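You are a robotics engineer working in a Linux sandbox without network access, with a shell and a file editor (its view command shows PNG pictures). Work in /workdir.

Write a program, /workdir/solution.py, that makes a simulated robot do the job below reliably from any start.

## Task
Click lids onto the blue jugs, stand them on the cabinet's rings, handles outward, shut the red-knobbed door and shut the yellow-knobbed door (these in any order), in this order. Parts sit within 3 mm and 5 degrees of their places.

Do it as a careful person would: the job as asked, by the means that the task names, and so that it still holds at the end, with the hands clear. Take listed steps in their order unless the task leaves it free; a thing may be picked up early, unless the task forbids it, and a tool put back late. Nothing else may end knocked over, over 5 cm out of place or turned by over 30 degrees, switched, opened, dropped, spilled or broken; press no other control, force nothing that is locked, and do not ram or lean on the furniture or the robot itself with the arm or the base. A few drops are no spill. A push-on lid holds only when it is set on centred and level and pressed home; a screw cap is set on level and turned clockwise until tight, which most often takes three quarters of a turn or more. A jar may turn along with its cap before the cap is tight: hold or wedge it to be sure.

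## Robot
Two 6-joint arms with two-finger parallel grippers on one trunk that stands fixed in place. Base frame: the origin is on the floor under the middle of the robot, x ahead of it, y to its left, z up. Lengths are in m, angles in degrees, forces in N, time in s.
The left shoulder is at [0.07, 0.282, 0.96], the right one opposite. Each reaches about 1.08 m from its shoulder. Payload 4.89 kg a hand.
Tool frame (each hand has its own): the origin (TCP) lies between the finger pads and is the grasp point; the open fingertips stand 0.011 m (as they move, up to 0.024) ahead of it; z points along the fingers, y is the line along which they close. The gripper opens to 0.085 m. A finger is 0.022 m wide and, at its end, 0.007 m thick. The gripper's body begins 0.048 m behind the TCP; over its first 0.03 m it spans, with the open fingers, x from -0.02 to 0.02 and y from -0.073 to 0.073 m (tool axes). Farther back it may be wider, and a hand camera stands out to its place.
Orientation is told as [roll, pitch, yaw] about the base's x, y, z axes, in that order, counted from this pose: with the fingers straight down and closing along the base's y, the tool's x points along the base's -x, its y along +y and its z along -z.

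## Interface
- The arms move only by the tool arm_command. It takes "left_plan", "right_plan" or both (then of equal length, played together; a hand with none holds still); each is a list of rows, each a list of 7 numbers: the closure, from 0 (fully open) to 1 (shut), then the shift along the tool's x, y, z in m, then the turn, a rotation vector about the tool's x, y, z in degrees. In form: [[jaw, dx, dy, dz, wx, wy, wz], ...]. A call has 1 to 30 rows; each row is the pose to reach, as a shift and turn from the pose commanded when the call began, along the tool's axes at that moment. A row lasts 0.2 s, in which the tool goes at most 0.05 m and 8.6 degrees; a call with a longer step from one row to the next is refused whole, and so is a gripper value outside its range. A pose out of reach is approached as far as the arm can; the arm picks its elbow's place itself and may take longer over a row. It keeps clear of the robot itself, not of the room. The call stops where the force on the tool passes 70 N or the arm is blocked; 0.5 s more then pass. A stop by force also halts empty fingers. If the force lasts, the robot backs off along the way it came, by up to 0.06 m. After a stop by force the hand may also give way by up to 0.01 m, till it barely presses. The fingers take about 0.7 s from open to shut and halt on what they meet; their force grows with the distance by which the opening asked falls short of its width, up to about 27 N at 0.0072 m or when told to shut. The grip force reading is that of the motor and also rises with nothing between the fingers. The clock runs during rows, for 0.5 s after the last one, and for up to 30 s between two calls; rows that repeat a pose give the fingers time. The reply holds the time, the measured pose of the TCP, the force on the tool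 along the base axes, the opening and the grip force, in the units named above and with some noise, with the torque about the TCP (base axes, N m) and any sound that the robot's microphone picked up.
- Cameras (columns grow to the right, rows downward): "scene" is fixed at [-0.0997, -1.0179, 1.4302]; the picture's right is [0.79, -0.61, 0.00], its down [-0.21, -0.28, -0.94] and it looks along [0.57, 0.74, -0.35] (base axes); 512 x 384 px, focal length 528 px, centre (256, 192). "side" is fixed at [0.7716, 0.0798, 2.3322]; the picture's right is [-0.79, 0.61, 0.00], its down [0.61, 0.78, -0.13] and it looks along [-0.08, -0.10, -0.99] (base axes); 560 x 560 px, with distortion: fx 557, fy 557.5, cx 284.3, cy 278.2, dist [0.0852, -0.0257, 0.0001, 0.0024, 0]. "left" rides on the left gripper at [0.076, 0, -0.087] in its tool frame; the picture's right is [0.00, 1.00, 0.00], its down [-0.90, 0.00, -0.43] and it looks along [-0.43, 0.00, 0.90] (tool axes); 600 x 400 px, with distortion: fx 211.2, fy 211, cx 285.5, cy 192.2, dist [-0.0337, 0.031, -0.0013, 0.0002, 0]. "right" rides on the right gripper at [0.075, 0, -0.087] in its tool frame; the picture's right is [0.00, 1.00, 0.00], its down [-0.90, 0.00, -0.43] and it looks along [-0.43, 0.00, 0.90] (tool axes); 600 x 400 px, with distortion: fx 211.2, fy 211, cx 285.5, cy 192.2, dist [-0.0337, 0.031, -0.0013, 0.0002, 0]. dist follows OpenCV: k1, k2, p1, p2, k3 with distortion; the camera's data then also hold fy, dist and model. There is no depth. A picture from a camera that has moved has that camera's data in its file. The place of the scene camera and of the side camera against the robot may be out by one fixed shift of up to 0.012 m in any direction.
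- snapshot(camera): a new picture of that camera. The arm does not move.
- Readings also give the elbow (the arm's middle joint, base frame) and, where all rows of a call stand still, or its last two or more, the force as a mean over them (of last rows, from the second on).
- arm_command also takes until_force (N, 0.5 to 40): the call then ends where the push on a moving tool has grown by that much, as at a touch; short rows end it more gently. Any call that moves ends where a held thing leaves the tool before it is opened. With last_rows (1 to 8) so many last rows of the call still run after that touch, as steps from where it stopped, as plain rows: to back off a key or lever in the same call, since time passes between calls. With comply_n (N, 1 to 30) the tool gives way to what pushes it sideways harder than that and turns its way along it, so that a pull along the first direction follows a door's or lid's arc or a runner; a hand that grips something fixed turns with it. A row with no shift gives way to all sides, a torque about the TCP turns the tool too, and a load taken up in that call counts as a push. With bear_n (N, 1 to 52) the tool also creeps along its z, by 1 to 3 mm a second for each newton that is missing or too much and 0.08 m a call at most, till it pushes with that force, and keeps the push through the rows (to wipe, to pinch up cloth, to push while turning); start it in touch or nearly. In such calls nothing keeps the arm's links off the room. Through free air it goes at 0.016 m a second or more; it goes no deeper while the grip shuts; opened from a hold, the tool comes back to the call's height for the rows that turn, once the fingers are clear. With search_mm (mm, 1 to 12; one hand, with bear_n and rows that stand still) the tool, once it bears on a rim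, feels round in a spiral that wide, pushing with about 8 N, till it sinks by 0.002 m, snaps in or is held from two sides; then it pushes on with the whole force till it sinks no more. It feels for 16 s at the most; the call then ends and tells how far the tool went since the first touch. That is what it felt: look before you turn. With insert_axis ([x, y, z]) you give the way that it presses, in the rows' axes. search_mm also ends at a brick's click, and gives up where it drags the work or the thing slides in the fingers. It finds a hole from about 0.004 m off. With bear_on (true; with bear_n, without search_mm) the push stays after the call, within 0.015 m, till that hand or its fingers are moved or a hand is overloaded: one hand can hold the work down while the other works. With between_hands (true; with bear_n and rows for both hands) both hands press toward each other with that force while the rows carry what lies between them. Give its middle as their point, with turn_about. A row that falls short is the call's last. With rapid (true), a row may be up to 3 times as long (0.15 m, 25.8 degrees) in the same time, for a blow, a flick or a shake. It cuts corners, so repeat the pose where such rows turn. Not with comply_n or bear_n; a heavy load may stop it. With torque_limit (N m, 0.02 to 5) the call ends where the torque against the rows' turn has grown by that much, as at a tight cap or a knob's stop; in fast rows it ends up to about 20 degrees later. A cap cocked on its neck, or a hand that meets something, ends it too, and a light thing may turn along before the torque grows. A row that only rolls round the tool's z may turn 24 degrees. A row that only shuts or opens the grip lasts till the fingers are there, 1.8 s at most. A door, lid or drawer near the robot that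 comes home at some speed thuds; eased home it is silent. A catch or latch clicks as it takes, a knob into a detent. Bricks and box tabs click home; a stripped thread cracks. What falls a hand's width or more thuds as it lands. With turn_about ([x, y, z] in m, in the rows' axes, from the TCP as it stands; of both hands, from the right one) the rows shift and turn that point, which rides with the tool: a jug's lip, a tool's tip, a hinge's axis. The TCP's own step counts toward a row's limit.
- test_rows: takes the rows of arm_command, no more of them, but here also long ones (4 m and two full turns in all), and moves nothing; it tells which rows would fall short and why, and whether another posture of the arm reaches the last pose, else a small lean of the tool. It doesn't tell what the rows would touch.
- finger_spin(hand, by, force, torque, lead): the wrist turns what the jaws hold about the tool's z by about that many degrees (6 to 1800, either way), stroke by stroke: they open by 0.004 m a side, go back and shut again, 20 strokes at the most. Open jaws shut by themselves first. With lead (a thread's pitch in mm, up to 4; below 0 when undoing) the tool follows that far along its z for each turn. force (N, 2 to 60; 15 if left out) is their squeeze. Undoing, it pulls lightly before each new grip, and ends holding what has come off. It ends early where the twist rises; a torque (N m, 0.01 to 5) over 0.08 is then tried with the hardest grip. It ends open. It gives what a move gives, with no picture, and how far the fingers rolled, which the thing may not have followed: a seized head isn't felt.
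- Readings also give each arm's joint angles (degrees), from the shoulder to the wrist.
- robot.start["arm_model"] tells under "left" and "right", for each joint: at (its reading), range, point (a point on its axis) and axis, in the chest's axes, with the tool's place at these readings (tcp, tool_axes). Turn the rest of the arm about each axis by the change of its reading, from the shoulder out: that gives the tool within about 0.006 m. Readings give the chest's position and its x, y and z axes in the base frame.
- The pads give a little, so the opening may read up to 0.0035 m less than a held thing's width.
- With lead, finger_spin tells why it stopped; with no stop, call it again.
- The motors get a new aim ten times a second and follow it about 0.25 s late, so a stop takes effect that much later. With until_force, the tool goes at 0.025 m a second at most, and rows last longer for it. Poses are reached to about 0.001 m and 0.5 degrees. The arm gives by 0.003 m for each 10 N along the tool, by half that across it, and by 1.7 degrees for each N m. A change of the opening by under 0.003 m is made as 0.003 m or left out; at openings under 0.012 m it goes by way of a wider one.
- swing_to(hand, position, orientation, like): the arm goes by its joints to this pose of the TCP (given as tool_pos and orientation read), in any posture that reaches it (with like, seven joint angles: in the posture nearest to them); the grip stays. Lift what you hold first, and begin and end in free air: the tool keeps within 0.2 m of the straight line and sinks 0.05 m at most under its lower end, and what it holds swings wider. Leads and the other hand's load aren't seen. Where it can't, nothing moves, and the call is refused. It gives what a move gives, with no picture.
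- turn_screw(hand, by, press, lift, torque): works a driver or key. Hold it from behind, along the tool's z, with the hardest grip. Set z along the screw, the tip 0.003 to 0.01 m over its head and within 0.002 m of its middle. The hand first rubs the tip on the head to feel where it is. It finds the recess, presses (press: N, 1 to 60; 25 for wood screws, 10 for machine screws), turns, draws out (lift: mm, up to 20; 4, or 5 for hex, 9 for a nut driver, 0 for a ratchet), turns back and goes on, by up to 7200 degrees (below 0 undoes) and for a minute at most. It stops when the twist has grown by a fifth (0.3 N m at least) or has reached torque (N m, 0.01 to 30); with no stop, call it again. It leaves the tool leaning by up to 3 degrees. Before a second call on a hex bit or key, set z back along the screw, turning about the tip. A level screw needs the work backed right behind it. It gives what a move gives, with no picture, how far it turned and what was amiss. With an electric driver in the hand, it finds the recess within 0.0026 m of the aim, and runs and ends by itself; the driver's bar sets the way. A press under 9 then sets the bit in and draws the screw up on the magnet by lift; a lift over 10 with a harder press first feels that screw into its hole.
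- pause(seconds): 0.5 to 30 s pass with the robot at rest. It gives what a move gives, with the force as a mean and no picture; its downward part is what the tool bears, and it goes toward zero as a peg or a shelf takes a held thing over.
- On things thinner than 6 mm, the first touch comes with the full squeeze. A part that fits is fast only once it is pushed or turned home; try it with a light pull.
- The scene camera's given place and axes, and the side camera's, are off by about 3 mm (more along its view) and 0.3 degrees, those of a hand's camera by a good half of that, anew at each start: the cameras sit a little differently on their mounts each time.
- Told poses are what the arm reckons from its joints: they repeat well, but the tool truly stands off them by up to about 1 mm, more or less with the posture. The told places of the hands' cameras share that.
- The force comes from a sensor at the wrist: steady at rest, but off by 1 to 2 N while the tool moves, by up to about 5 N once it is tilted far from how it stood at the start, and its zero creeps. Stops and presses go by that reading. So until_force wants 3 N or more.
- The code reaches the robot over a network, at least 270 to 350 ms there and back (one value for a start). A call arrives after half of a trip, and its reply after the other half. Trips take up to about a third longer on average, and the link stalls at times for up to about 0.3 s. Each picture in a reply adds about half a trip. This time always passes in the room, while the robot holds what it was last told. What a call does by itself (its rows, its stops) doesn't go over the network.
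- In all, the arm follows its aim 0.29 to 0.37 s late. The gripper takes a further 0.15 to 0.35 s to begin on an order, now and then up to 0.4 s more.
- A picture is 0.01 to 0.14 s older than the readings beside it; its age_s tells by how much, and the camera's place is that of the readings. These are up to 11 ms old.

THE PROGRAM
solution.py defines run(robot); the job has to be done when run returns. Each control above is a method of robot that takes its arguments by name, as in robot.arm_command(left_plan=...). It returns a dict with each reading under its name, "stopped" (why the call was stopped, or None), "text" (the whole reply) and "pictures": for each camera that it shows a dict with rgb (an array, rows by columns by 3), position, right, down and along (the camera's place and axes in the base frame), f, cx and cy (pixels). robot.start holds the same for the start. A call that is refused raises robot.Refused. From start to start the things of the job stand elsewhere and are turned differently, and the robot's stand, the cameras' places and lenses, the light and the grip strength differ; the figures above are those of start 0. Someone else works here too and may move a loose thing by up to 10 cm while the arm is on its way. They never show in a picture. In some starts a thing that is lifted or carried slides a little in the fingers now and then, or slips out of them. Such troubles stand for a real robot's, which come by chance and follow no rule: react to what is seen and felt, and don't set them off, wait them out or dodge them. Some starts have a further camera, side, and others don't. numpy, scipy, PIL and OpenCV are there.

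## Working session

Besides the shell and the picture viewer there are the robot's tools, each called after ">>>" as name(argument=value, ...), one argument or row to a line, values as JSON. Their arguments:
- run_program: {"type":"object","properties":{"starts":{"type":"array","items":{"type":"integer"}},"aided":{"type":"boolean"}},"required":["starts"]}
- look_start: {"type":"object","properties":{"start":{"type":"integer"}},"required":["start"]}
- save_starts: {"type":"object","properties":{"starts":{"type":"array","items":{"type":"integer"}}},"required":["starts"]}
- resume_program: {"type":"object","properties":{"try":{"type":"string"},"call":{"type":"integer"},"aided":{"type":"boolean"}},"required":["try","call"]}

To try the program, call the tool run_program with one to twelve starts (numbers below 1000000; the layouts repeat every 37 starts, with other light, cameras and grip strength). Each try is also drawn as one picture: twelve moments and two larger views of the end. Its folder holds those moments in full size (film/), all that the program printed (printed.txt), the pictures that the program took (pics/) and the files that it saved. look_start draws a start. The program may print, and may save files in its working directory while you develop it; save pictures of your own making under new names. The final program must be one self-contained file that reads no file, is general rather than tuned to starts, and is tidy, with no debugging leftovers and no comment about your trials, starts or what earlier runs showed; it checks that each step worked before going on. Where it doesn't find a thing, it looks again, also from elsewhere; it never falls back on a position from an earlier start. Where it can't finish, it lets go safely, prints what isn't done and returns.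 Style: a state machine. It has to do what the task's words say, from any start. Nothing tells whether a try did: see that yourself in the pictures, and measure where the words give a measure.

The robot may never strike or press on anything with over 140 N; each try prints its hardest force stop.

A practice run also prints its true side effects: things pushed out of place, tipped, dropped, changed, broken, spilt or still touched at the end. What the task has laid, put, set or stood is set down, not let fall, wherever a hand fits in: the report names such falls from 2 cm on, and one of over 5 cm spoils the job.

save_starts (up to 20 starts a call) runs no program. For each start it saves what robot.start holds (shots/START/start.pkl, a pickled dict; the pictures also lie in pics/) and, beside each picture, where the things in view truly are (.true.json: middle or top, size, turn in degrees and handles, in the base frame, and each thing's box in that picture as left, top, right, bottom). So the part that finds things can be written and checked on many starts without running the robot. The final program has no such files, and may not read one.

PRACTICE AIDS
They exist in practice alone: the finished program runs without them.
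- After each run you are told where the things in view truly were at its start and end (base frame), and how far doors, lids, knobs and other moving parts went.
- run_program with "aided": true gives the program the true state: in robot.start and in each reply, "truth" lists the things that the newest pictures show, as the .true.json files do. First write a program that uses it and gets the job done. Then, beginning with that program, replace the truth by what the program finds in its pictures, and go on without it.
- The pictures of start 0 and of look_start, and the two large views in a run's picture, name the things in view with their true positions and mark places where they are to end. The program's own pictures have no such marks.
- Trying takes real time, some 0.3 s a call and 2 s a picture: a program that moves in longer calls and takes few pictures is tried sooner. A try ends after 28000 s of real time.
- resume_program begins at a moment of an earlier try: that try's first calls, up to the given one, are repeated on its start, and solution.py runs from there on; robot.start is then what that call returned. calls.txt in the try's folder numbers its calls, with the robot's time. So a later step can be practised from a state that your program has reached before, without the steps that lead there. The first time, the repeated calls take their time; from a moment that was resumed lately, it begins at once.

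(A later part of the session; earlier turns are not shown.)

```bash
cd /workdir/dev; ls; wc -l p*.py
```

```text
aided1.py
base.py
c0.txt
c1.txt
cam.py
collect.py
common.py
cover.py
cover2.py
dev.sh
devh.sh
devlog.py
dlib.py
e1.py
e2.py
e3.py
e4.py
e5.py
e6.py
ed.py
exp1.py
exp10.py
exp11.py
exp2.py
exp3.py
exp4.py
exp5.py
exp6.py
exp7.py
exp8.py
exp9.py
hook.py
lib.py
m_scene.png
m_side.png
mk.sh
o1.txt
o2.txt
offplan.py
p1_geometry.py
p2_world.py
p3_plans.py
p4_hands.py
p5_vision.py
p6_things.py
p7_job.py
pics.py
prof
q.py
q10.py
q11.py
q12.py
q13.py
q14.py
q15.py
q16.py
q17.py
q18.py
q19.py
q2.py
q20.py
q21.py
q22.py
q23.py
q24.py
q25.py
q26.py
q27.py
q28.py
q29.py
q3.py
q30.py
q31.py
q32.py
q33.py
q34.py
q35.py
q4.py
q5.py
q6.py
q7.py
q8.py
q9.py
rlib.py
rplan.py
s0.txt
s1.txt
show.py
stock.py
summ.py
synth.py
t.png
t1.png
truth.py
tstock.py
ulib.py
upic.py
view.py
vlib.py
way.pkl
way.txt
zoom.py
   168 p1_geometry.py
   460 p2_world.py
   442 p3_plans.py
   125 p4_hands.py
   259 p5_vision.py
   289 p6_things.py
   495 p7_job.py
    11 pics.py
  2249 total
```

```bash
cd /workdir/dev; cat p1_*.py p5_*.py p6_*.py
```

```text
"""Clicks lids onto the blue jugs, stands them on the cabinet's rings with the handles outward
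and shuts both doors.

A state machine (Job) drives the work. Things are found by fitting their known shapes to the
pictures of the hand cameras; every move is planned against a model of the scene.
Poses are 4 x 4 matrices in the base frame; lengths are in m, angles in degrees.
"""
import contextlib
import functools
import itertools
from collections import Counter
from dataclasses import dataclass, field, replace

import cv2
import numpy as np
from scipy import ndimage, special
from scipy.spatial.distance import cdist
from scipy.spatial.transform import Rotation

# ---------------------------------------------------------------------------- shapes of the things

# Jug frame: origin in the middle of the foot, z up the axis, x toward the handle.
JUG_HEIGHT = 0.147
JUG_FOOT_RADIUS = 0.0355
JUG_RIM_RADIUS = 0.0454
# The ways it lies: its middle's height, its axis' rise and its handle's turn from straight down.
LYING_WAYS = {'left': (0.0405, 3.8, 66.0), 'right': (0.0405, 3.8, -66.0),
              'on handle': (0.083, 10.0, 0.0), 'propped': (0.077, 45.0, 0.0)}
HANDLE_WIDTH = 0.023
HANDLE_THICKNESS = 0.009
# Along the handle: the distance from the axis, the height, the thickness and the width.
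HANDLE = np.array([[0.0460, 0.1386, 0.0092, 0.0239], [0.0720, 0.1353, 0.0100, 0.0226],
                   [0.0788, 0.1280, 0.0094, 0.0224], [0.0810, 0.1200, 0.0090, 0.0222],
                   [0.0815, 0.1000, 0.0086, 0.0205], [0.0813, 0.0818, 0.0082, 0.0189],
                   [0.0784, 0.0603, 0.0068, 0.0162], [0.0764, 0.0463, 0.0061, 0.0134]])

# Lid frame: origin in the middle of the plug's end, z up, x along the tab.
LID_RADIUS = 0.0446
LID_PLUG_RADIUS = 0.0425
LID_FLANGE = 0.025
LID_HEIGHT = 0.046
LID_SEAT = 0.128
TAB_LENGTH = 0.032
TAB_WIDTH = 0.012

# Cabinet frame: origin on the board midway between the hinges, x to the right, y into the cabinet.
CABINET_HALF_WIDTH = 0.1835
CABINET_DEPTH = 0.157
CABINET_HEIGHT = 0.255
CABINET_WALL = 0.0115
CABINET_FLOOR = 0.0095
RING_RADIUS = 0.041
RING_LINE = 0.004
RING_SPOTS = np.array([[-0.1125, 0.095], [0.0, 0.095], [0.1125, 0.095]])
JUG_COUNT = len(RING_SPOTS)
DOOR_WIDTH = 0.183
DOOR_THICKNESS = 0.013
DOOR_OPEN, DOOR_STOP = 112.0, 120.0
DOOR_SIDE = {'red': -1, 'yellow': 1}
KNOB = (0.1676, 0.0276, 0.150)
KNOB_RADIUS = 0.012
BOARD_X, BOARD_Y, BOARD_THICKNESS = 0.43, (-0.186, 0.174), 0.012
TABLE_EDGE = -0.21

X, Y, Z = np.eye(3)

# ---------------------------------------------------------------------------------------- poses


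def shift(x=0.0, y=0.0, z=0.0):
    pose = np.eye(4)
    pose[:3, 3] = x, y, z
    return pose


def turn(axis, degrees):
    pose = np.eye(4)
    pose[:3, :3] = cv2.Rodrigues(np.multiply(axis, np.radians(degrees)))[0]
    return pose


def nudge(values):
    """The pose given by a shift (m) and a rotation vector (rad)."""
    pose = shift(*values[:3])
    pose[:3, :3] = cv2.Rodrigues(np.array(values[3:], float))[0]
    return pose


inverse = np.linalg.inv
FINGERS_DOWN = np.diag([-1.0, 1.0, -1.0, 1.0])


def hand_pose(point, heading=0.0, lean=0.0, roll=0.0):
    """The tool at a point, its fingers leaning from straight down toward a heading."""
    return shift(*point) @ turn(Z, heading) @ turn(Y, -lean) @ FINGERS_DOWN @ turn(Z, roll)


def apply(pose, points):
    return np.asarray(points, float) @ np.swapaxes(pose[..., :3, :3], -1, -2) + (
        pose[..., None, :3, 3] if pose.ndim > 2 else pose[:3, 3])


def unit(vectors):
    return vectors / np.maximum(np.linalg.norm(vectors, axis=-1, keepdims=True), 1e-12)


def wrap(degrees):
    return (degrees + 180.0) % 360.0 - 180.0


def heading_of(vector):
    return np.degrees(np.arctan2(vector[1], vector[0]))


def tilt_of(pose):
    return np.degrees(np.arccos(np.clip(pose[2, 2], -1.0, 1.0)))


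def gap(a, b):
    """The distance and the angle between two poses."""
    cosine = (np.sum(a[..., :3, :3] * b[..., :3, :3], axis=(-1, -2)) - 1.0) / 2.0
    return (np.linalg.norm(a[..., :3, 3] - b[..., :3, 3], axis=-1),
            np.degrees(np.arccos(np.clip(cosine, -1.0, 1.0))))


def along(a, b, parts):
    """The poses at these parts of the straight way from a to b."""
    parts = np.asarray(parts)[:, None]
    swing = Rotation.from_matrix(a[:3, :3].T @ b[:3, :3]).as_rotvec()
    poses = np.tile(np.eye(4), (len(parts), 1, 1))
    poses[:, :3, :3] = a[:3, :3] @ Rotation.from_rotvec(parts * swing).as_matrix()
    poses[:, :3, 3] = a[:3, 3] + parts * (b[:3, 3] - a[:3, 3])
    return poses


def between(a, b, step, step_angle):
    """Evenly spaced poses on the straight way from a to b, without a and with b."""
    distance, angle = gap(a, b)
    count = int(max(1, np.ceil(distance / step), np.ceil(angle / step_angle)))
    return along(a, b, np.arange(1, count + 1) / count)


def circle(radius, height, count=48):
    angle = np.arange(count) * 2.0 * np.pi / count
    return np.stack([radius * np.cos(angle), radius * np.sin(angle), np.full(count, height)], 1)


def beads(a, b, radius, count):
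    """A row of spheres (x, y, z, radius) from a to b."""
    return np.c_[np.linspace(a, b, count), np.full(count, radius)]


def moved(pose, spheres):
    return np.c_[apply(pose, spheres[:, :3]), spheres[:, 3]]


def jug_radius(height):
    return np.interp(height, [0.0, 0.12, JUG_HEIGHT], [JUG_FOOT_RADIUS, 0.043, JUG_RIM_RADIUS])


def standing(x, y, z, heading):
    return shift(x, y, z) @ turn(Z, heading)


def lying(x, y, z, heading, way):
    """A jug on its side on a top at height z, its middle over x, y and its mouth toward the heading."""
    height, rise, roll = LYING_WAYS[way]
    return standing(x, y, z + height, heading) @ turn(Y, 90.0 - rise) @ standing(0.0, 0.0, -JUG_HEIGHT / 2, roll)


# ------------------------------------------------------------------------------------------ seeing


class View:
    """A picture of a hand camera, with the hand's state when it was taken."""

    def __init__(self, picture, hand):
        self.hand, self.tool = hand, hand.pose
        self.told = camera_pose(picture)
        self.focal = np.array([picture['f'], picture.get('fy', picture['f'])])
        self.centre = np.array([picture['cx'], picture['cy']])
        self.distortion = picture.get('dist', np.zeros(5))
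        self.free = self.past_gripper(picture['rgb'].shape[:2], hand.width)
        rgb = cv2.GaussianBlur(picture['rgb'].astype(np.float32), (0, 0), 0.7)
        red, green, blue = cv2.split(rgb / colour_cast(rgb[self.free > 0.0]))
        total = red + green + blue + 30.0
        self.blue = (green + blue - 2.0 * red) / total
        self.crisp = (green + blue - 2.0 * red) / cv2.GaussianBlur(total, (0, 0), 5.0)
        self.colours = {'red': (red - green) / total, 'yellow': (green - blue) / total}
        self.light = np.log(total)

    @property
    def camera(self):
        return self.told @ self.hand.mount

    def project(self, points):
        return self.pixels(apply(inverse(self.camera), points))

    def pixels(self, points):
        """Where points in the camera's frame lie in the picture."""
        x, y = (np.clip(points[..., k] / np.maximum(points[..., 2], 1e-3), -2.0, 2.0) for k in (0, 1))
        k1, k2, p1, p2, k3 = self.distortion
        square = x * x + y * y
        radial = np.maximum(1.0 + square * (k1 + square * (k2 + square * k3)), 0.8) + 2.0 * (p1 * y + p2 * x)
        return self.centre + self.focal * np.stack([x * radial + p2 * square, y * radial + p1 * square], -1)

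    def past_gripper(self, size, opening):
        """1 where the picture shows the room, 0 where the gripper is in the way."""
        free = np.zeros(size, np.float32)
        free[3:-3, 3:-3] = 1.0
        for part in gripper_parts(opening):
            corners = self.pixels(apply(inverse(self.camera) @ self.tool, part))
            cv2.fillConvexPoly(free, cv2.convexHull(corners.round().astype(np.int32)), 0.0)
        return cv2.erode(free, np.ones((9, 9), np.uint8))

    @staticmethod
    def sample(image, pixels):
        return ndimage.map_coordinates(image, [pixels[..., 1], pixels[..., 0]], order=1)

    def sees(self, points, screens=()):
        """Which of the points are in the picture and hidden by neither the gripper nor the screens."""
        return (self.sample(self.free, self.project(points)) > 0.99) & ~hidden(self.camera[:3, 3], points, screens)

    def edges(self, pixels, normals, lines, reach):
        """How far along each normal, within reach pixels, the blue ends or (lines) peaks, and how sharply."""
        steps = np.arange(-reach - 3.0, reach + 3.1, 0.5)
        profile = self.sample(self.blue if reach > 2.0 else self.crisp,
                              pixels[:, None] + steps[:, None] * normals[:, None])
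        fall = np.where(lines[:, None], profile[:, 5:-5] - (profile[:, :-10] + profile[:, 10:]) / 2,
                        profile[:, 3:-7] - profile[:, 7:-3])
        steps = steps[5:-5]
        peaks = (fall[:, 1:-1] >= fall[:, :-2]) & (fall[:, 1:-1] > fall[:, 2:])
        merit = peaks * np.sqrt(np.maximum(fall[:, 1:-1], 0.0)) * np.exp(-0.5 * (steps[1:-1] / reach) ** 2)
        rows, best = np.arange(len(pixels)), merit.argmax(axis=1) + 1
        before, peak, after = (fall[rows, best + k] for k in (-1, 0, 1))
        fine = np.clip((after - before) / np.maximum(4.0 * peak - 2.0 * (before + after), 1e-9), -0.5, 0.5)
        return steps[best] + 0.5 * fine, peak * (merit.max(axis=1) > 0.0)


def colour_cast(colours):
    """The tint of the nearly grey ones among the colours."""
    tints = colours / (colours.mean(axis=1, keepdims=True) + 1.0)
    return np.median(tints[np.ptp(tints, axis=1) <= max(0.25, np.ptp(tints, axis=1).min())], axis=0) + 1e-6


def camera_pose(picture):
    pose = np.eye(4)
    pose[:3] = np.transpose([picture[key] for key in ('right', 'down', 'along', 'position')])
    return pose


def gripper_parts(opening):
    """Convex point sets that cover what a hand's camera sees of its gripper."""
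    half, tip = opening / 2, tip_reach(opening)
    elbow = np.interp(opening, [0.0, 0.045, FULL_OPENING], [0.056, 0.061, 0.063])
    sections = [(0.010, half, half + 0.0075, tip), (0.009, half, half + 0.012, tip - 0.027),
                (0.009, half, half + 0.027, tip - 0.05), (0.011, 0.0, elbow + 0.008, tip - 0.096)]
    rings = [[(x, y, z) for x in (-wide, wide) for y in (inner, outer)] for wide, inner, outer, z in sections]
    fingers = [np.array(a + b) * [1, side, 1] for a, b in zip(rings, rings[1:]) for side in (1, -1)]
    return fingers + [np.array(list(itertools.product((-0.02, 0.03), (-0.04, 0.04), (-0.048, -0.09))))]


def hidden(eye, points, screens):
    """Which of the points have one of the solids between them and the eye."""
    blocked = np.zeros(np.shape(points)[:-1], bool)
    rays = np.reshape(points, (-1, 3)).T - eye[:, None]
    for solid in screens:
        half = np.add(solid.half, [0.9 * solid.radius, 0.9 * solid.radius, 0.0])
        origin, ray = (eye - solid.pose[:3, 3]) @ solid.pose[:3, :3], solid.pose[:3, :3].T @ rays + 1e-12
        near, far = (-half - origin)[:, None] / ray, (half - origin)[:, None] / ray
        enters, leaves = np.minimum(near, far).max(axis=0), np.maximum(near, far).min(axis=0)
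        blocked |= ((enters < leaves) & (leaves > 0.0) & (leaves < 1.0)).reshape(blocked.shape)
    return blocked


@dataclass
class Shape:
    """What a thing looks like: convex parts that give its silhouette, and closed thin lines."""
    parts: list
    lines: list = ()
    haze: float = 0.1  # by how many pixels the whole silhouette may look too wide or too narrow
    layered: bool = False  # whether a part shows its edge in front of the parts before it

    def outline(self, view, pose):
        """Points of the silhouette and the lines in the thing's frame, their outward normals in
        the picture, and which of them belong to lines."""
        seen = inverse(view.camera) @ pose
        hulls, pieces = [], [(np.zeros((0, 3)), np.zeros((0, 2)), np.zeros(0))]
        for k, part in enumerate(self.parts):
            pixels = view.pixels(apply(seen, part))
            order = cv2.convexHull(pixels.astype(np.float32), returnPoints=False)[:, 0]
            sides = pixels[np.roll(order, -1)] - pixels[order]
            lengths, normals = np.hypot(*sides.T) + 1e-9, outward(pixels[order], sides)
            ends = np.cumsum(lengths)
            along = np.arange(1.0, ends[-1], max(2.5, ends[-1] / 150))
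            side = np.searchsorted(ends, along)
            left = ((ends[side] - along) / lengths[side])[:, None]
            pieces.append((left * part[order[side]] + (1.0 - left) * part[order[(side + 1) % len(order)]],
                           normals[side], np.full(len(side), k)))
            hulls.append((normals, np.sum(pixels[order] * normals, axis=1)[:, None]))
        points, normals, owners = map(np.concatenate, zip(*pieces))
        probes, clear = view.pixels(apply(seen, points)), np.ones(len(points), bool)
        for (k, (sides, offsets)), ahead in itertools.product(enumerate(hulls), (0.5, 3.0)):
            beyond = (sides @ (probes + ahead * normals).T - offsets).max(axis=0) > 0.0
            clear &= beyond | (owners >= k if self.layered else owners == k)
        pieces = []
        for line in self.lines:
            pixels = view.pixels(apply(seen, line))
            clear &= cdist(probes, pixels).min(axis=1) > 3.0
            pieces.append((line, outward(pixels, np.roll(pixels, -1, 0) - np.roll(pixels, 1, 0)),
                           np.ones(len(line), bool)))
        pieces.append((points[clear], normals[clear], np.zeros(clear.sum(), bool)))
        return [np.concatenate(piece) for piece in zip(*pieces)]


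def outward(corners, tangents):
    """The outward normals of a convex polygon, from its tangents at the corners."""
    normals = unit(tangents[:, ::-1] * [1.0, -1.0])
    return normals * np.sign(np.sum(normals * (corners - corners.mean(axis=0))))


@dataclass
class Fit:
    pose: np.ndarray
    values: np.ndarray
    support: float  # the share of the outline in view that lies on an edge
    points: np.ndarray  # of the outline in view, in the thing's frame

    @property
    def count(self):
        return len(self.points)


# How many pixels from the outline the rounds of a fit look for edges.
WIDE, NEAR, NARROW = (8.0, 5.0, 3.0, 2.0, 2.0), (3.0, 2.0, 2.0), (2.0, 2.0, 2.0)


def fit(views, shape, pose_of, spread, screens=(), reaches=WIDE):
    """Finds the values, expected to lie within their spread, for which the shape at
    pose_of(values, view) has its outline on the edges in the views."""
    spread, values = np.array(spread), np.zeros(len(spread))
    for reach in reaches:
        rows = []
        for view in views:
            pose = pose_of(values, view)
            points, normals, lines = shape.outline(view, pose)
            seen = view.sees(apply(pose, points), screens)
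            if seen.sum() >= 5:
                points, normals, lines = points[seen], normals[seen], lines[seen]
< truncated lines 350-454 >
...(LID_PLUG_RADIUS, 0.0), (LID_PLUG_RADIUS, 0.0205)),
                   lathe((LID_RADIUS, 0.0205), (LID_RADIUS, LID_FLANGE), (0.02, 0.03))], layered=True)
HANDLED_BODY = Shape(jug_parts())
OPEN_JUG_SHAPE = Shape(jug_parts(), [mouth(0.0444, JUG_HEIGHT - 0.0008)], haze=0.5)
LIDDED_JUG_SHAPE = Shape(jug_parts() + [LID_SHAPE.parts[1] + LID_SEAT * Z], haze=0.5)


def shape_of(thing):
    return LID_SHAPE if isinstance(thing, Lid) else LIDDED_JUG_SHAPE if thing.lidded else OPEN_JUG_SHAPE


def fit_resting(views, thing, screens, reaches=WIDE, spread=0.008):
    """Fits the pose of a thing that stands or lies about where it is thought to."""
    if tilt_of(thing.pose) > 1.0:
        middle = shift(*thing.middle)
        centred = inverse(middle) @ thing.pose
        return fit(views, shape_of(thing),
                   lambda values, _: middle @ nudge(values[:6]) @ centred @ nudge([0, 0, 0, 0, 0, values[6]]),
                   (spread, spread, 0.002, 0.02, 0.02, 0.1, 0.08), screens, reaches)
    found = fit(views, shape_of(thing), lambda values, _: slid(thing.pose, values),
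                (spread, spread, 0.0005, 1e-6 if isinstance(thing, Lid) else 0.1), screens, reaches)
    shows_handle = np.sum(found.points[:, 0] > 0.06) >= 6
    found.pose = slid(thing.pose, found.values * [1, 1, 0, shows_handle])
    return found


def fit_again(views, thing, screens):
    """Fits a resting thing close to its known pose, or farther off where that is clearly better."""
    close, far = (fit_resting(views, thing, screens, reaches) for reaches in (NARROW, WIDE))
    return far if far.support > close.support + 0.02 else close


def fit_held(view, thing, screens):
    """Fits the pose of a thing in the fingers, in which it may have slid down or swung."""
    twist, swing, swings = (0.004, 0.004, ()) if isinstance(thing, Lid) else (0.015, 0.06, (10.0, -10.0))

    def attempt(reaches, slide, swing, sunk=0.0, swung=0.0):
        held = turn(Y, swung) @ inverse(view.tool) @ thing.pose
        return fit([view], shape_of(thing),
                   lambda values, _: shift(z=values[6] - sunk) @ view.tool @ nudge(values[:6]) @ held,
                   (0.0007, 0.001, 0.0007, twist, swing, twist, slide), screens, reaches)

    slips = [(sunk, 0.0) for sunk in (0.0, 0.006, 0.012)] + [(0.002, swung) for swung in swings]
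    still = max((attempt(reaches, 0.0005, 0.004) for reaches in (NARROW, WIDE)), key=lambda found: found.support)
    slipped = max((attempt(WIDE, 0.004, swing, *slip) for slip in slips), key=lambda found: found.support)
    return slipped if slipped.support > still.support + 0.08 else still


def handle_turn(views, jug, scene, screens):
    """By how much a supposed jug is to be turned about its axis for its handle to lie on blue."""
    turns, merits = np.arange(0.0, 360.0, 12.0), []
    for degrees in turns:
        turned = replace(jug, pose=jug.pose @ turn(Z, degrees))
        merit = 0.0 if scene.has_room_for(turned) else -np.inf
        for view in views if merit == 0.0 else ():
            points, normals, _ = HANDLED_BODY.outline(view, turned.pose)
            seen = (points[:, 0] > 0.052) & view.sees(apply(turned.pose, points), screens)
            pixels, across = view.project(apply(turned.pose, points[seen])), normals[seen]
            falls = view.sample(view.blue, pixels - 1.5 * across) - view.sample(view.blue, pixels + 3.0 * across)
            merit += np.sum(np.clip(falls, -0.1, 0.1) - 0.01)
        merits.append(merit)
    return turns[np.argmax(merits)]


def blue_spots(views, scene, window, height, templates, count):
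    """The places in a window of the cabinet's plan where, at a height over the board, the pairs of
    points of a template lie inside and outside something blue; each with its template's number."""
    step, margin = 0.005, 22
    (left, right), (front, back) = window
    plan = np.mgrid[left - margin * step:right + margin * step:step,
                    front - margin * step:back + margin * step:step, 0:1][..., 0]
    points = apply(scene.cabinet, np.moveaxis(plan, 0, -1)) + height * Z
    screens = scene.screens()
    maps = np.float32([np.where(view.sees(points, screens), view.sample(view.blue, view.project(points)), np.nan)
                       for view in views])

    def offset(point):
        i, j = np.round(np.divide(point[:2], step)).astype(int) + margin
        return maps[:, i:maps.shape[1] - 2 * margin + i, j:maps.shape[2] - 2 * margin + j]

    votes = []
    for inner, outer in templates:
        total, seen = 0.0, len(inner) / 2
        for a, b in zip(inner, outer):
            fall = np.clip(offset(a) - offset(b), -0.1, 0.1)
            total, seen = total + np.nansum(fall, axis=0), seen + np.isfinite(fall).sum(axis=0)
        votes.append(total / seen)
    best = np.max(votes, axis=0)
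    peaks = np.argwhere((best == ndimage.maximum_filter(best, 11)) & (best > 0.025))
    peaks = peaks[np.argsort(-best[tuple(peaks.T)])[:count]]
    return zip(points[tuple(peaks.T + margin)], np.argmax(votes, axis=0)[tuple(peaks.T)])


def guesses(views, scene):
    """Supposed things that would explain the blue spots on the table, and in and on the cabinet."""
    discs = [(circle(0.039, 0.0, 24), circle(0.055, 0.0, 24))]
    border = np.array([(x, y, 0.0) for x in (-1.0, -0.5, 0.0, 0.5, 1.0) for y in (-1.0, 0.0, 1.0)
                       if abs(x) == 1.0 or y])
    outer = border * [0.06, 0.06, 0.0] + 0.04 * X * border * (border[:, 1:2] == 0.0)
    headings = np.arange(0, 180, 15)
    oblongs = [[apply(turn(Z, heading), points) for points in (border * [0.06, 0.028, 0.0], outer)]
               for heading in headings]
    table = (-0.85, 0.85), (TABLE_EDGE - 0.03, 0.3)
    cabinet = (-CABINET_HALF_WIDTH, CABINET_HALF_WIDTH), (0.0, CABINET_DEPTH)
    for window, level, count in ((table, -BOARD_THICKNESS / 3, 7), (cabinet, CABINET_FLOOR, 3),
                                 (cabinet, CABINET_HEIGHT, 1)):

        def places(height, templates):
            for (x, y, z), k in blue_spots(views, scene, window, level + height, templates, count):
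                top = scene.top_under((x, y, z), 0.03) if window is table else z - height
                yield x, y, top, headings[k] + heading_of(scene.cabinet[:3, 0])

        yield from (Lid(standing(*place)) for place in places(LID_FLANGE, discs))
        yield from (Jug(standing(*place)) for place in places(JUG_HEIGHT + 0.003, discs))
        for way in ('left', 'on handle', 'propped'):
            for *point, heading in places(LYING_WAYS[way][0], oblongs):
                yield from (Jug(lying(*point, heading + back, way)) for back in (0, 180))


def shows_lid(views, pose, screens):
    """Whether the views show the deep blue of a lid where one at that pose would be."""
    points = apply(pose, circle(0.025, LID_FLANGE, 12))
    blues = np.concatenate([np.zeros(2)] + [view.sample(view.blue, view.project(points[view.sees(points, screens)]))
                                            for view in views])
    return np.median(blues) > 0.28


def tab_turn(views, pose, screens):
    """By how much the tab of a lid is turned from the x axis of its pose."""
    turns = np.arange(-90.0, 90.0, 3.0)
    frames = np.array([pose @ turn(Z, degrees) for degrees in turns])
    edges = [((-0.013, -0.006, 0.0455), (0.013, -0.006, 0.0455), 8),
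             ((-0.013, 0.006, 0.0455), (0.013, 0.006, 0.0455), 8),
             ((-0.015, 0.006, 0.029), (0.015, 0.006, 0.029), 9),
             ((0.016, -0.005, 0.029), (0.016, 0.005, 0.029), 3)]
    merits = np.zeros(len(turns))
    for view in views:
        eye = inverse(frames) @ view.camera[:, 3]
        for a, b, count in edges:
            facing = np.c_[np.sign(eye[:, :2]), np.ones(len(turns))][:, None]
            points = apply(frames, np.linspace(a, b, count) * facing)
            pixels = view.project(points)
            across = 1.2 * unit(pixels[:, -1:] - pixels[:, :1])[..., ::-1] * [1.0, -1.0]
            steps = (view.sample(view.light, pixels + across) - view.sample(view.light, pixels - across))
            merits += count * np.sqrt(abs(np.mean(steps * view.sees(points, screens), axis=1)))
    return turns[ndimage.gaussian_filter1d(merits, 1.0, mode='wrap').argmax()]


def door_angle(views, scene, colour):
    """How far a door stands open, by its knob; None if the views don't show the knob."""
    angles = np.arange(-3.0, DOOR_STOP + 3.0, 0.5)
    knobs = np.array([apply(scene.door_frame(colour, angle), KNOB) for angle in angles])
    merits = np.zeros(len(angles))
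    for view in views:
        tint = view.colours[colour]
        size = view.focal[0] * KNOB_RADIUS / np.linalg.norm(knobs - view.camera[:3, 3], axis=1)
        inner, outer = (view.sample(tint, view.project(knobs)[:, None]
                                    + size[:, None, None] * circle(radius, 0.0, 12)[:, :2]) for radius in (0.45, 1.9))
        merits += np.maximum(inner.mean(axis=1) - np.percentile(outer, 75, axis=1) - 0.02, 0.0) * view.sees(knobs)
    best = merits.argmax()
    near = (abs(angles - angles[best]) < 6.0) * np.maximum(merits - merits[best] / 2, 0.0)
    return float(np.clip(near @ angles / near.sum(), 0.0, DOOR_STOP)) if merits[best] > 0.08 else None


def nearest_views(views, thing, screens):
    showing = [view for view in views if view.sees(thing.middle + circle(0.04, 0.0, 6), screens).mean() > 0.4]
    return sorted(showing, key=lambda view: np.linalg.norm(view.camera[:3, 3] - thing.middle))[:4]


def merit_of(found):
    return found.support * min(1.0, found.count / 80)


def sightings(views, scene):
    """The jugs and lids that the views may show, each with its merit."""
    screens = scene.screens()
    for thing in guesses(views, scene):
        near = nearest_views(views, thing, screens)
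        found = fit_resting(near, thing, screens)
        if isinstance(thing, Jug) and merit_of(found) > 0.2:
            pose = found.pose @ turn(Z, handle_turn(near, Jug(found.pose), scene, screens))
            found, tab = max(((fit_resting(near, Jug(pose, tab), screens), tab) for tab in (None, 0.0)),
                             key=lambda pair: merit_of(pair[0]))
            found = fit_again(near, Jug(found.pose, tab), screens)
        thing.pose = found.pose
        if merit_of(found) > 0.4 and scene.has_room_for(thing):
            lid = thing.pose if isinstance(thing, Lid) else thing.pose @ thing.seat()
            if shows_lid(near, lid, screens):
                thing.turn_tab(tab_turn(near, lid, screens))
            elif isinstance(thing, Lid):
                continue
            yield merit_of(found), thing


def take_stock(views, scene, remembered):
    """Puts the jugs and lids that the views show into the scene, with what is remembered of them;
    returns those that call for a closer look."""
    scene.jugs, scene.lids = [], []
    candidates = list(sightings(views, scene))
    for thing in remembered:
        screens = Scene(scene.cabinet, scene.doors, [other for other in remembered if other is not thing]).screens()
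        found = fit_again(nearest_views(views, thing, screens), thing, screens)
        if merit_of(found) > 0.45 and scene.rests(thing) and not thing.missed:
            thing.pose = found.pose
            candidates.append((merit_of(found) + 0.1, thing))
    doubtful = []
    for merit, thing in sorted(candidates, key=lambda candidate: -candidate[0]):
        kind = scene.jugs if isinstance(thing, Jug) else scene.lids
        if len(kind) < JUG_COUNT and all(np.linalg.norm((thing.middle - other.middle) * [1.0, 1.0, 0.4]) > 0.07
                                         for other in scene.jugs + scene.lids):
            kind.append(thing)
            if thing not in remembered and (merit < 0.55 or not thing.upright):
                doubtful.append(thing)
    lost = [thing for thing in remembered if isinstance(thing, Jug) and thing not in scene.jugs]
    lid_came_off = len(scene.lids) > JUG_COUNT - sum(getattr(thing, 'clicked', False) for thing in remembered)
    for jug in scene.jugs:
        if jug not in remembered and lost:
            old = min(lost, key=lambda old: np.linalg.norm(old.middle - jug.middle) + (old.lidded != jug.lidded))
            lost.remove(old)
            jug.failures, jug.clicked = old.failures, old.clicked and (jug.lidded or not lid_came_off)
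            if jug.clicked and not (jug.lidded and jug.upright):
                jug.tab = old.tab
        if not jug.clicked:
            jug.tab, screens = None, scene.screens((jug,))
            near, seat = nearest_views(views, jug, screens), jug.pose @ jug.seat()
            if jug.upright and shows_lid(near, seat, screens):
                scene.lids.append(Lid(seat @ turn(Z, tab_turn(near, seat, screens))))
    return doubtful


def cabinet_as_seen(views, scene):
    """The pose of the cabinet, which a push may have shifted, by the rings that the views show."""
    found = fit(views, RINGS, lambda values, _: slid(scene.cabinet, values), (0.005, 0.005, 0.0003, 0.005),
                scene.screens())
    return found.pose if found.support > 0.4 and found.count >= 20 else scene.cabinet


def foot_offset(view, ring):
    """Where a jug's foot stands in the frame of its ring, by the gap that shows between the foot
    and the ring's line; None if the view doesn't show that."""
    radii, gaps = np.arange(0.025, 0.052, 0.0004), np.arange(0.0, 0.0125, 0.0002)
    line = RING_RADIUS + np.arange(-0.003, 0.0031, 0.0002)[:, None, None]
    foot, inner, outer = line - gaps[:, None], line - RING_LINE / 2, line + RING_LINE / 2
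    centred_gap, blur = RING_RADIUS - JUG_FOOT_RADIUS + 0.0006, 1.1
    offsets = np.mgrid[-0.005:0.0051:0.0001, -0.005:0.0051:0.0001].reshape(2, -1).T
    misfits = []
    for way in circle(1.0, 0.0, 90)[np.arange(-16, 17)]:
        points = apply(ring, way * radii[:, None])
        if not view.sees(points).all():
            continue
        pixels = view.project(points)
        beside = view.project(apply(ring, way * radii[0] + 0.001 * np.cross(Z, way)))
        width = blur * np.ptp(radii) / abs(np.linalg.det([pixels[-1] - pixels[0], unit(beside - pixels[0])]))
        body, band_start, band_end = (special.ndtr((edge - radii) / width)
                                      for edge in (foot, np.maximum(inner, foot), outer))
        model = np.stack([np.ones_like(body), band_end - band_start, body], -1)
        profile = view.sample(view.blue, pixels)
        shares = profile @ model
        blues = np.linalg.solve(np.swapaxes(model, -1, -2) @ model + 1e-6 * np.eye(3), shares[..., None])[..., 0]
        errors = (profile @ profile - np.sum(blues * shares, -1) * (blues[..., 1:] >= 0.0).all(-1)).min(axis=0)
        misfits.append(np.interp(centred_gap - offsets @ way[:2], gaps, np.log(errors / errors.min())))
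    misfit = np.mean(misfits, axis=0) if len(misfits) >= 15 else np.ones(1)
    return offsets[misfit.argmin()] if misfit.min() < 0.7 else None
```

```bash
cd /workdir/dev; sed -n 165,259p p5_vision.py; sed -n 1,20p p6_things.py
```

```text
# How many pixels from the outline the rounds of a fit look for edges.
WIDE, NEAR, NARROW = (8.0, 5.0, 3.0, 2.0, 2.0), (3.0, 2.0, 2.0), (2.0, 2.0, 2.0)


def fit(views, shape, pose_of, spread, screens=(), reaches=WIDE):
    """Finds the values, expected to lie within their spread, for which the shape at
    pose_of(values, view) has its outline on the edges in the views."""
    spread, values = np.array(spread), np.zeros(len(spread))
    for reach in reaches:
        rows = []
        for view in views:
            pose = pose_of(values, view)
            points, normals, lines = shape.outline(view, pose)
            seen = view.sees(apply(pose, points), screens)
            if seen.sum() >= 5:
                points, normals, lines = points[seen], normals[seen], lines[seen]
                varied = np.array([pose] + [pose_of(values + step, view) for step in np.diag(spread) / 100.0])
                pixels, *shifted = view.project(apply(varied, points))
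                slopes = 100.0 * np.sum((shifted - pixels) * normals, axis=-1)
                rows.append((*view.edges(pixels, normals, lines, reach),
                             np.transpose([*slopes, shape.haze * ~lines]), points))
        if not rows:
            return Fit(pose_of(values, None), values, 0.0, np.zeros((0, 3)))
        offsets, strengths, slopes, points = (np.concatenate(column) for column in zip(*rows))
        misses = offsets
        for scale in np.linspace(reach, reach / 3.0, 6):
            weights = np.clip(strengths / 0.06, 0.0, 1.0) ** 2 / (1.0 + (misses / scale) ** 2) ** 2 * 2.0 / reach
            step = np.linalg.solve((slopes.T * weights) @ slopes + np.eye(len(values) + 1),
                                   (slopes.T * weights) @ offsets - np.r_[values / spread, 0.0])
            misses = offsets - slopes @ step
        values = values + step[:-1] * spread
    on_edge = np.clip(strengths / 0.04, 0.0, 1.0) * np.exp(-0.5 * (misses / 0.9) ** 2)
    return Fit(pose_of(values, None), values, float(on_edge.mean()), points)


def slid(pose, values):
    """A pose after a shift in x, y, z and a turn (rad) about the upright through its origin."""
    return shift(*pose[:3, 3] + values[:3]) @ nudge([0, 0, 0, 0, 0, values[3]]) @ shift(*-pose[:3, 3]) @ pose


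RINGS = Shape([], [circle(RING_RADIUS, CABINET_FLOOR) + (x, y, 0.0) for x, y in RING_SPOTS])


def ring_filter(radius, step, width):
    """Weights that respond to a thin circle on a grid."""
    reach = int((radius + 4 * width) / step)
    across = (np.hypot(*np.mgrid[-reach:reach + 1, -reach:reach + 1]) * step - radius) / width
    on, beside = np.exp(-across ** 2 / 2), np.exp(-(abs(across) - 2.5) ** 2 / 2)
    return on / on.sum() - beside / beside.sum()


def find_cabinet(views):
    """The cabinet's pose, from the row of rings on its floor; None if the views don't show it."""
    step, corner = 0.004, np.array([0.35, -0.65])
    grid = corner + np.moveaxis(np.mgrid[:230, :325], 0, -1) * step
    lines = [cv2.morphologyEx(view.blue, cv2.MORPH_TOPHAT, np.ones((7, 7))).clip(0.0, 0.12) * view.free
             for view in views]
    headings = np.arange(0.0, 180.0, 1.0)
    row = np.stack([np.cos(np.radians(headings)), np.sin(np.radians(headings))]) * RING_SPOTS[2, 0] / step
    guesses = []
    for height in np.arange(0.55, 0.9, 0.01):
        points = np.dstack([grid, np.full(grid.shape[:2], height)])
        votes = sum(view.sample(line, view.project(points)) for view, line in zip(views, lines))
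        votes = cv2.filter2D(votes, -1, ring_filter(RING_RADIUS, step, step))
        peaks = np.argwhere(votes == ndimage.maximum_filter(votes, 9))
        for peak in peaks[np.argsort(-votes[tuple(peaks.T)])[:8]]:
            three = np.array([ndimage.map_coordinates(votes, peak[:, None] + k * row, order=1) for k in (-1, 0, 1)])
            merit = three.min(axis=0) + three.mean(axis=0)
            pose = standing(*corner + peak * step, height, headings[merit.argmax()])
            if pose[:2, 1] @ pose[:2, 3] < 0.0:
                pose = pose @ turn(Z, 180.0)
            guesses.append((merit.max(), pose @ shift(0.0, -RING_SPOTS[1, 1], -CABINET_FLOOR)))
    fits = [fit(views, RINGS, lambda values, _, pose=pose: slid(pose, values), (0.01, 0.01, 0.01, 0.03),
                Scene(pose).walls(), NEAR)
            for _, pose in sorted(guesses, key=lambda guess: -guess[0])[:4]]
    best = max(fits, key=lambda found: found.support * found.count)
    return best.pose if best.support > 0.5 and best.count > 100 else None


def calibrate(views, scene, hands):
    """Fits the cabinet's pose and how each camera sits on its mount to views of the rings."""
    def pose_of(values, view):
        pose = slid(scene.cabinet, values)
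        if view is None:
            return pose
        first = 4 + 6 * hands.index(view.hand)
        return view.camera @ inverse(view.camera @ nudge(values[first:first + 6])) @ pose

    found = fit(views, RINGS, pose_of, [0.01, 0.01, 0.01, 0.03] + ([0.0008] * 3 + [0.0013] * 3) * len(hands),
                scene.screens(), (5.0, 3.0, 2.0, 2.0))
    scene.cabinet = found.pose
    for hand, values in zip(hands, found.values[4:].reshape(-1, 6)):
        hand.mount = hand.mount @ nudge(values)
    return found


# --------------------------------------------------------------------------- finding jugs and lids


def lathe(*profile):
    return np.concatenate([circle(radius, height) for radius, height in profile])


def mouth(radius, height):
    """A circle drawn out to a spout opposite the handle."""
    points = circle(1.0, 0.0, 72)
    off_spout = np.degrees(np.arccos(-points[:, 0]))
    return points * (radius + 0.0045 * np.maximum(1.0 - off_spout / 30.0, 0.0) ** 1.5)[:, None] + height * Z


def jug_parts():
    along = unit(np.gradient(HANDLE[:, :2], axis=0))
    corners = [(out * a, side * b) for a, b in ((0.5, 0.3), (0.225, 0.5)) for out in (1, -1) for side in (1, -1)]
    sections = [[(r + out * thick * up, side * wide, h - out * thick * ahead) for out, side in corners]
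```

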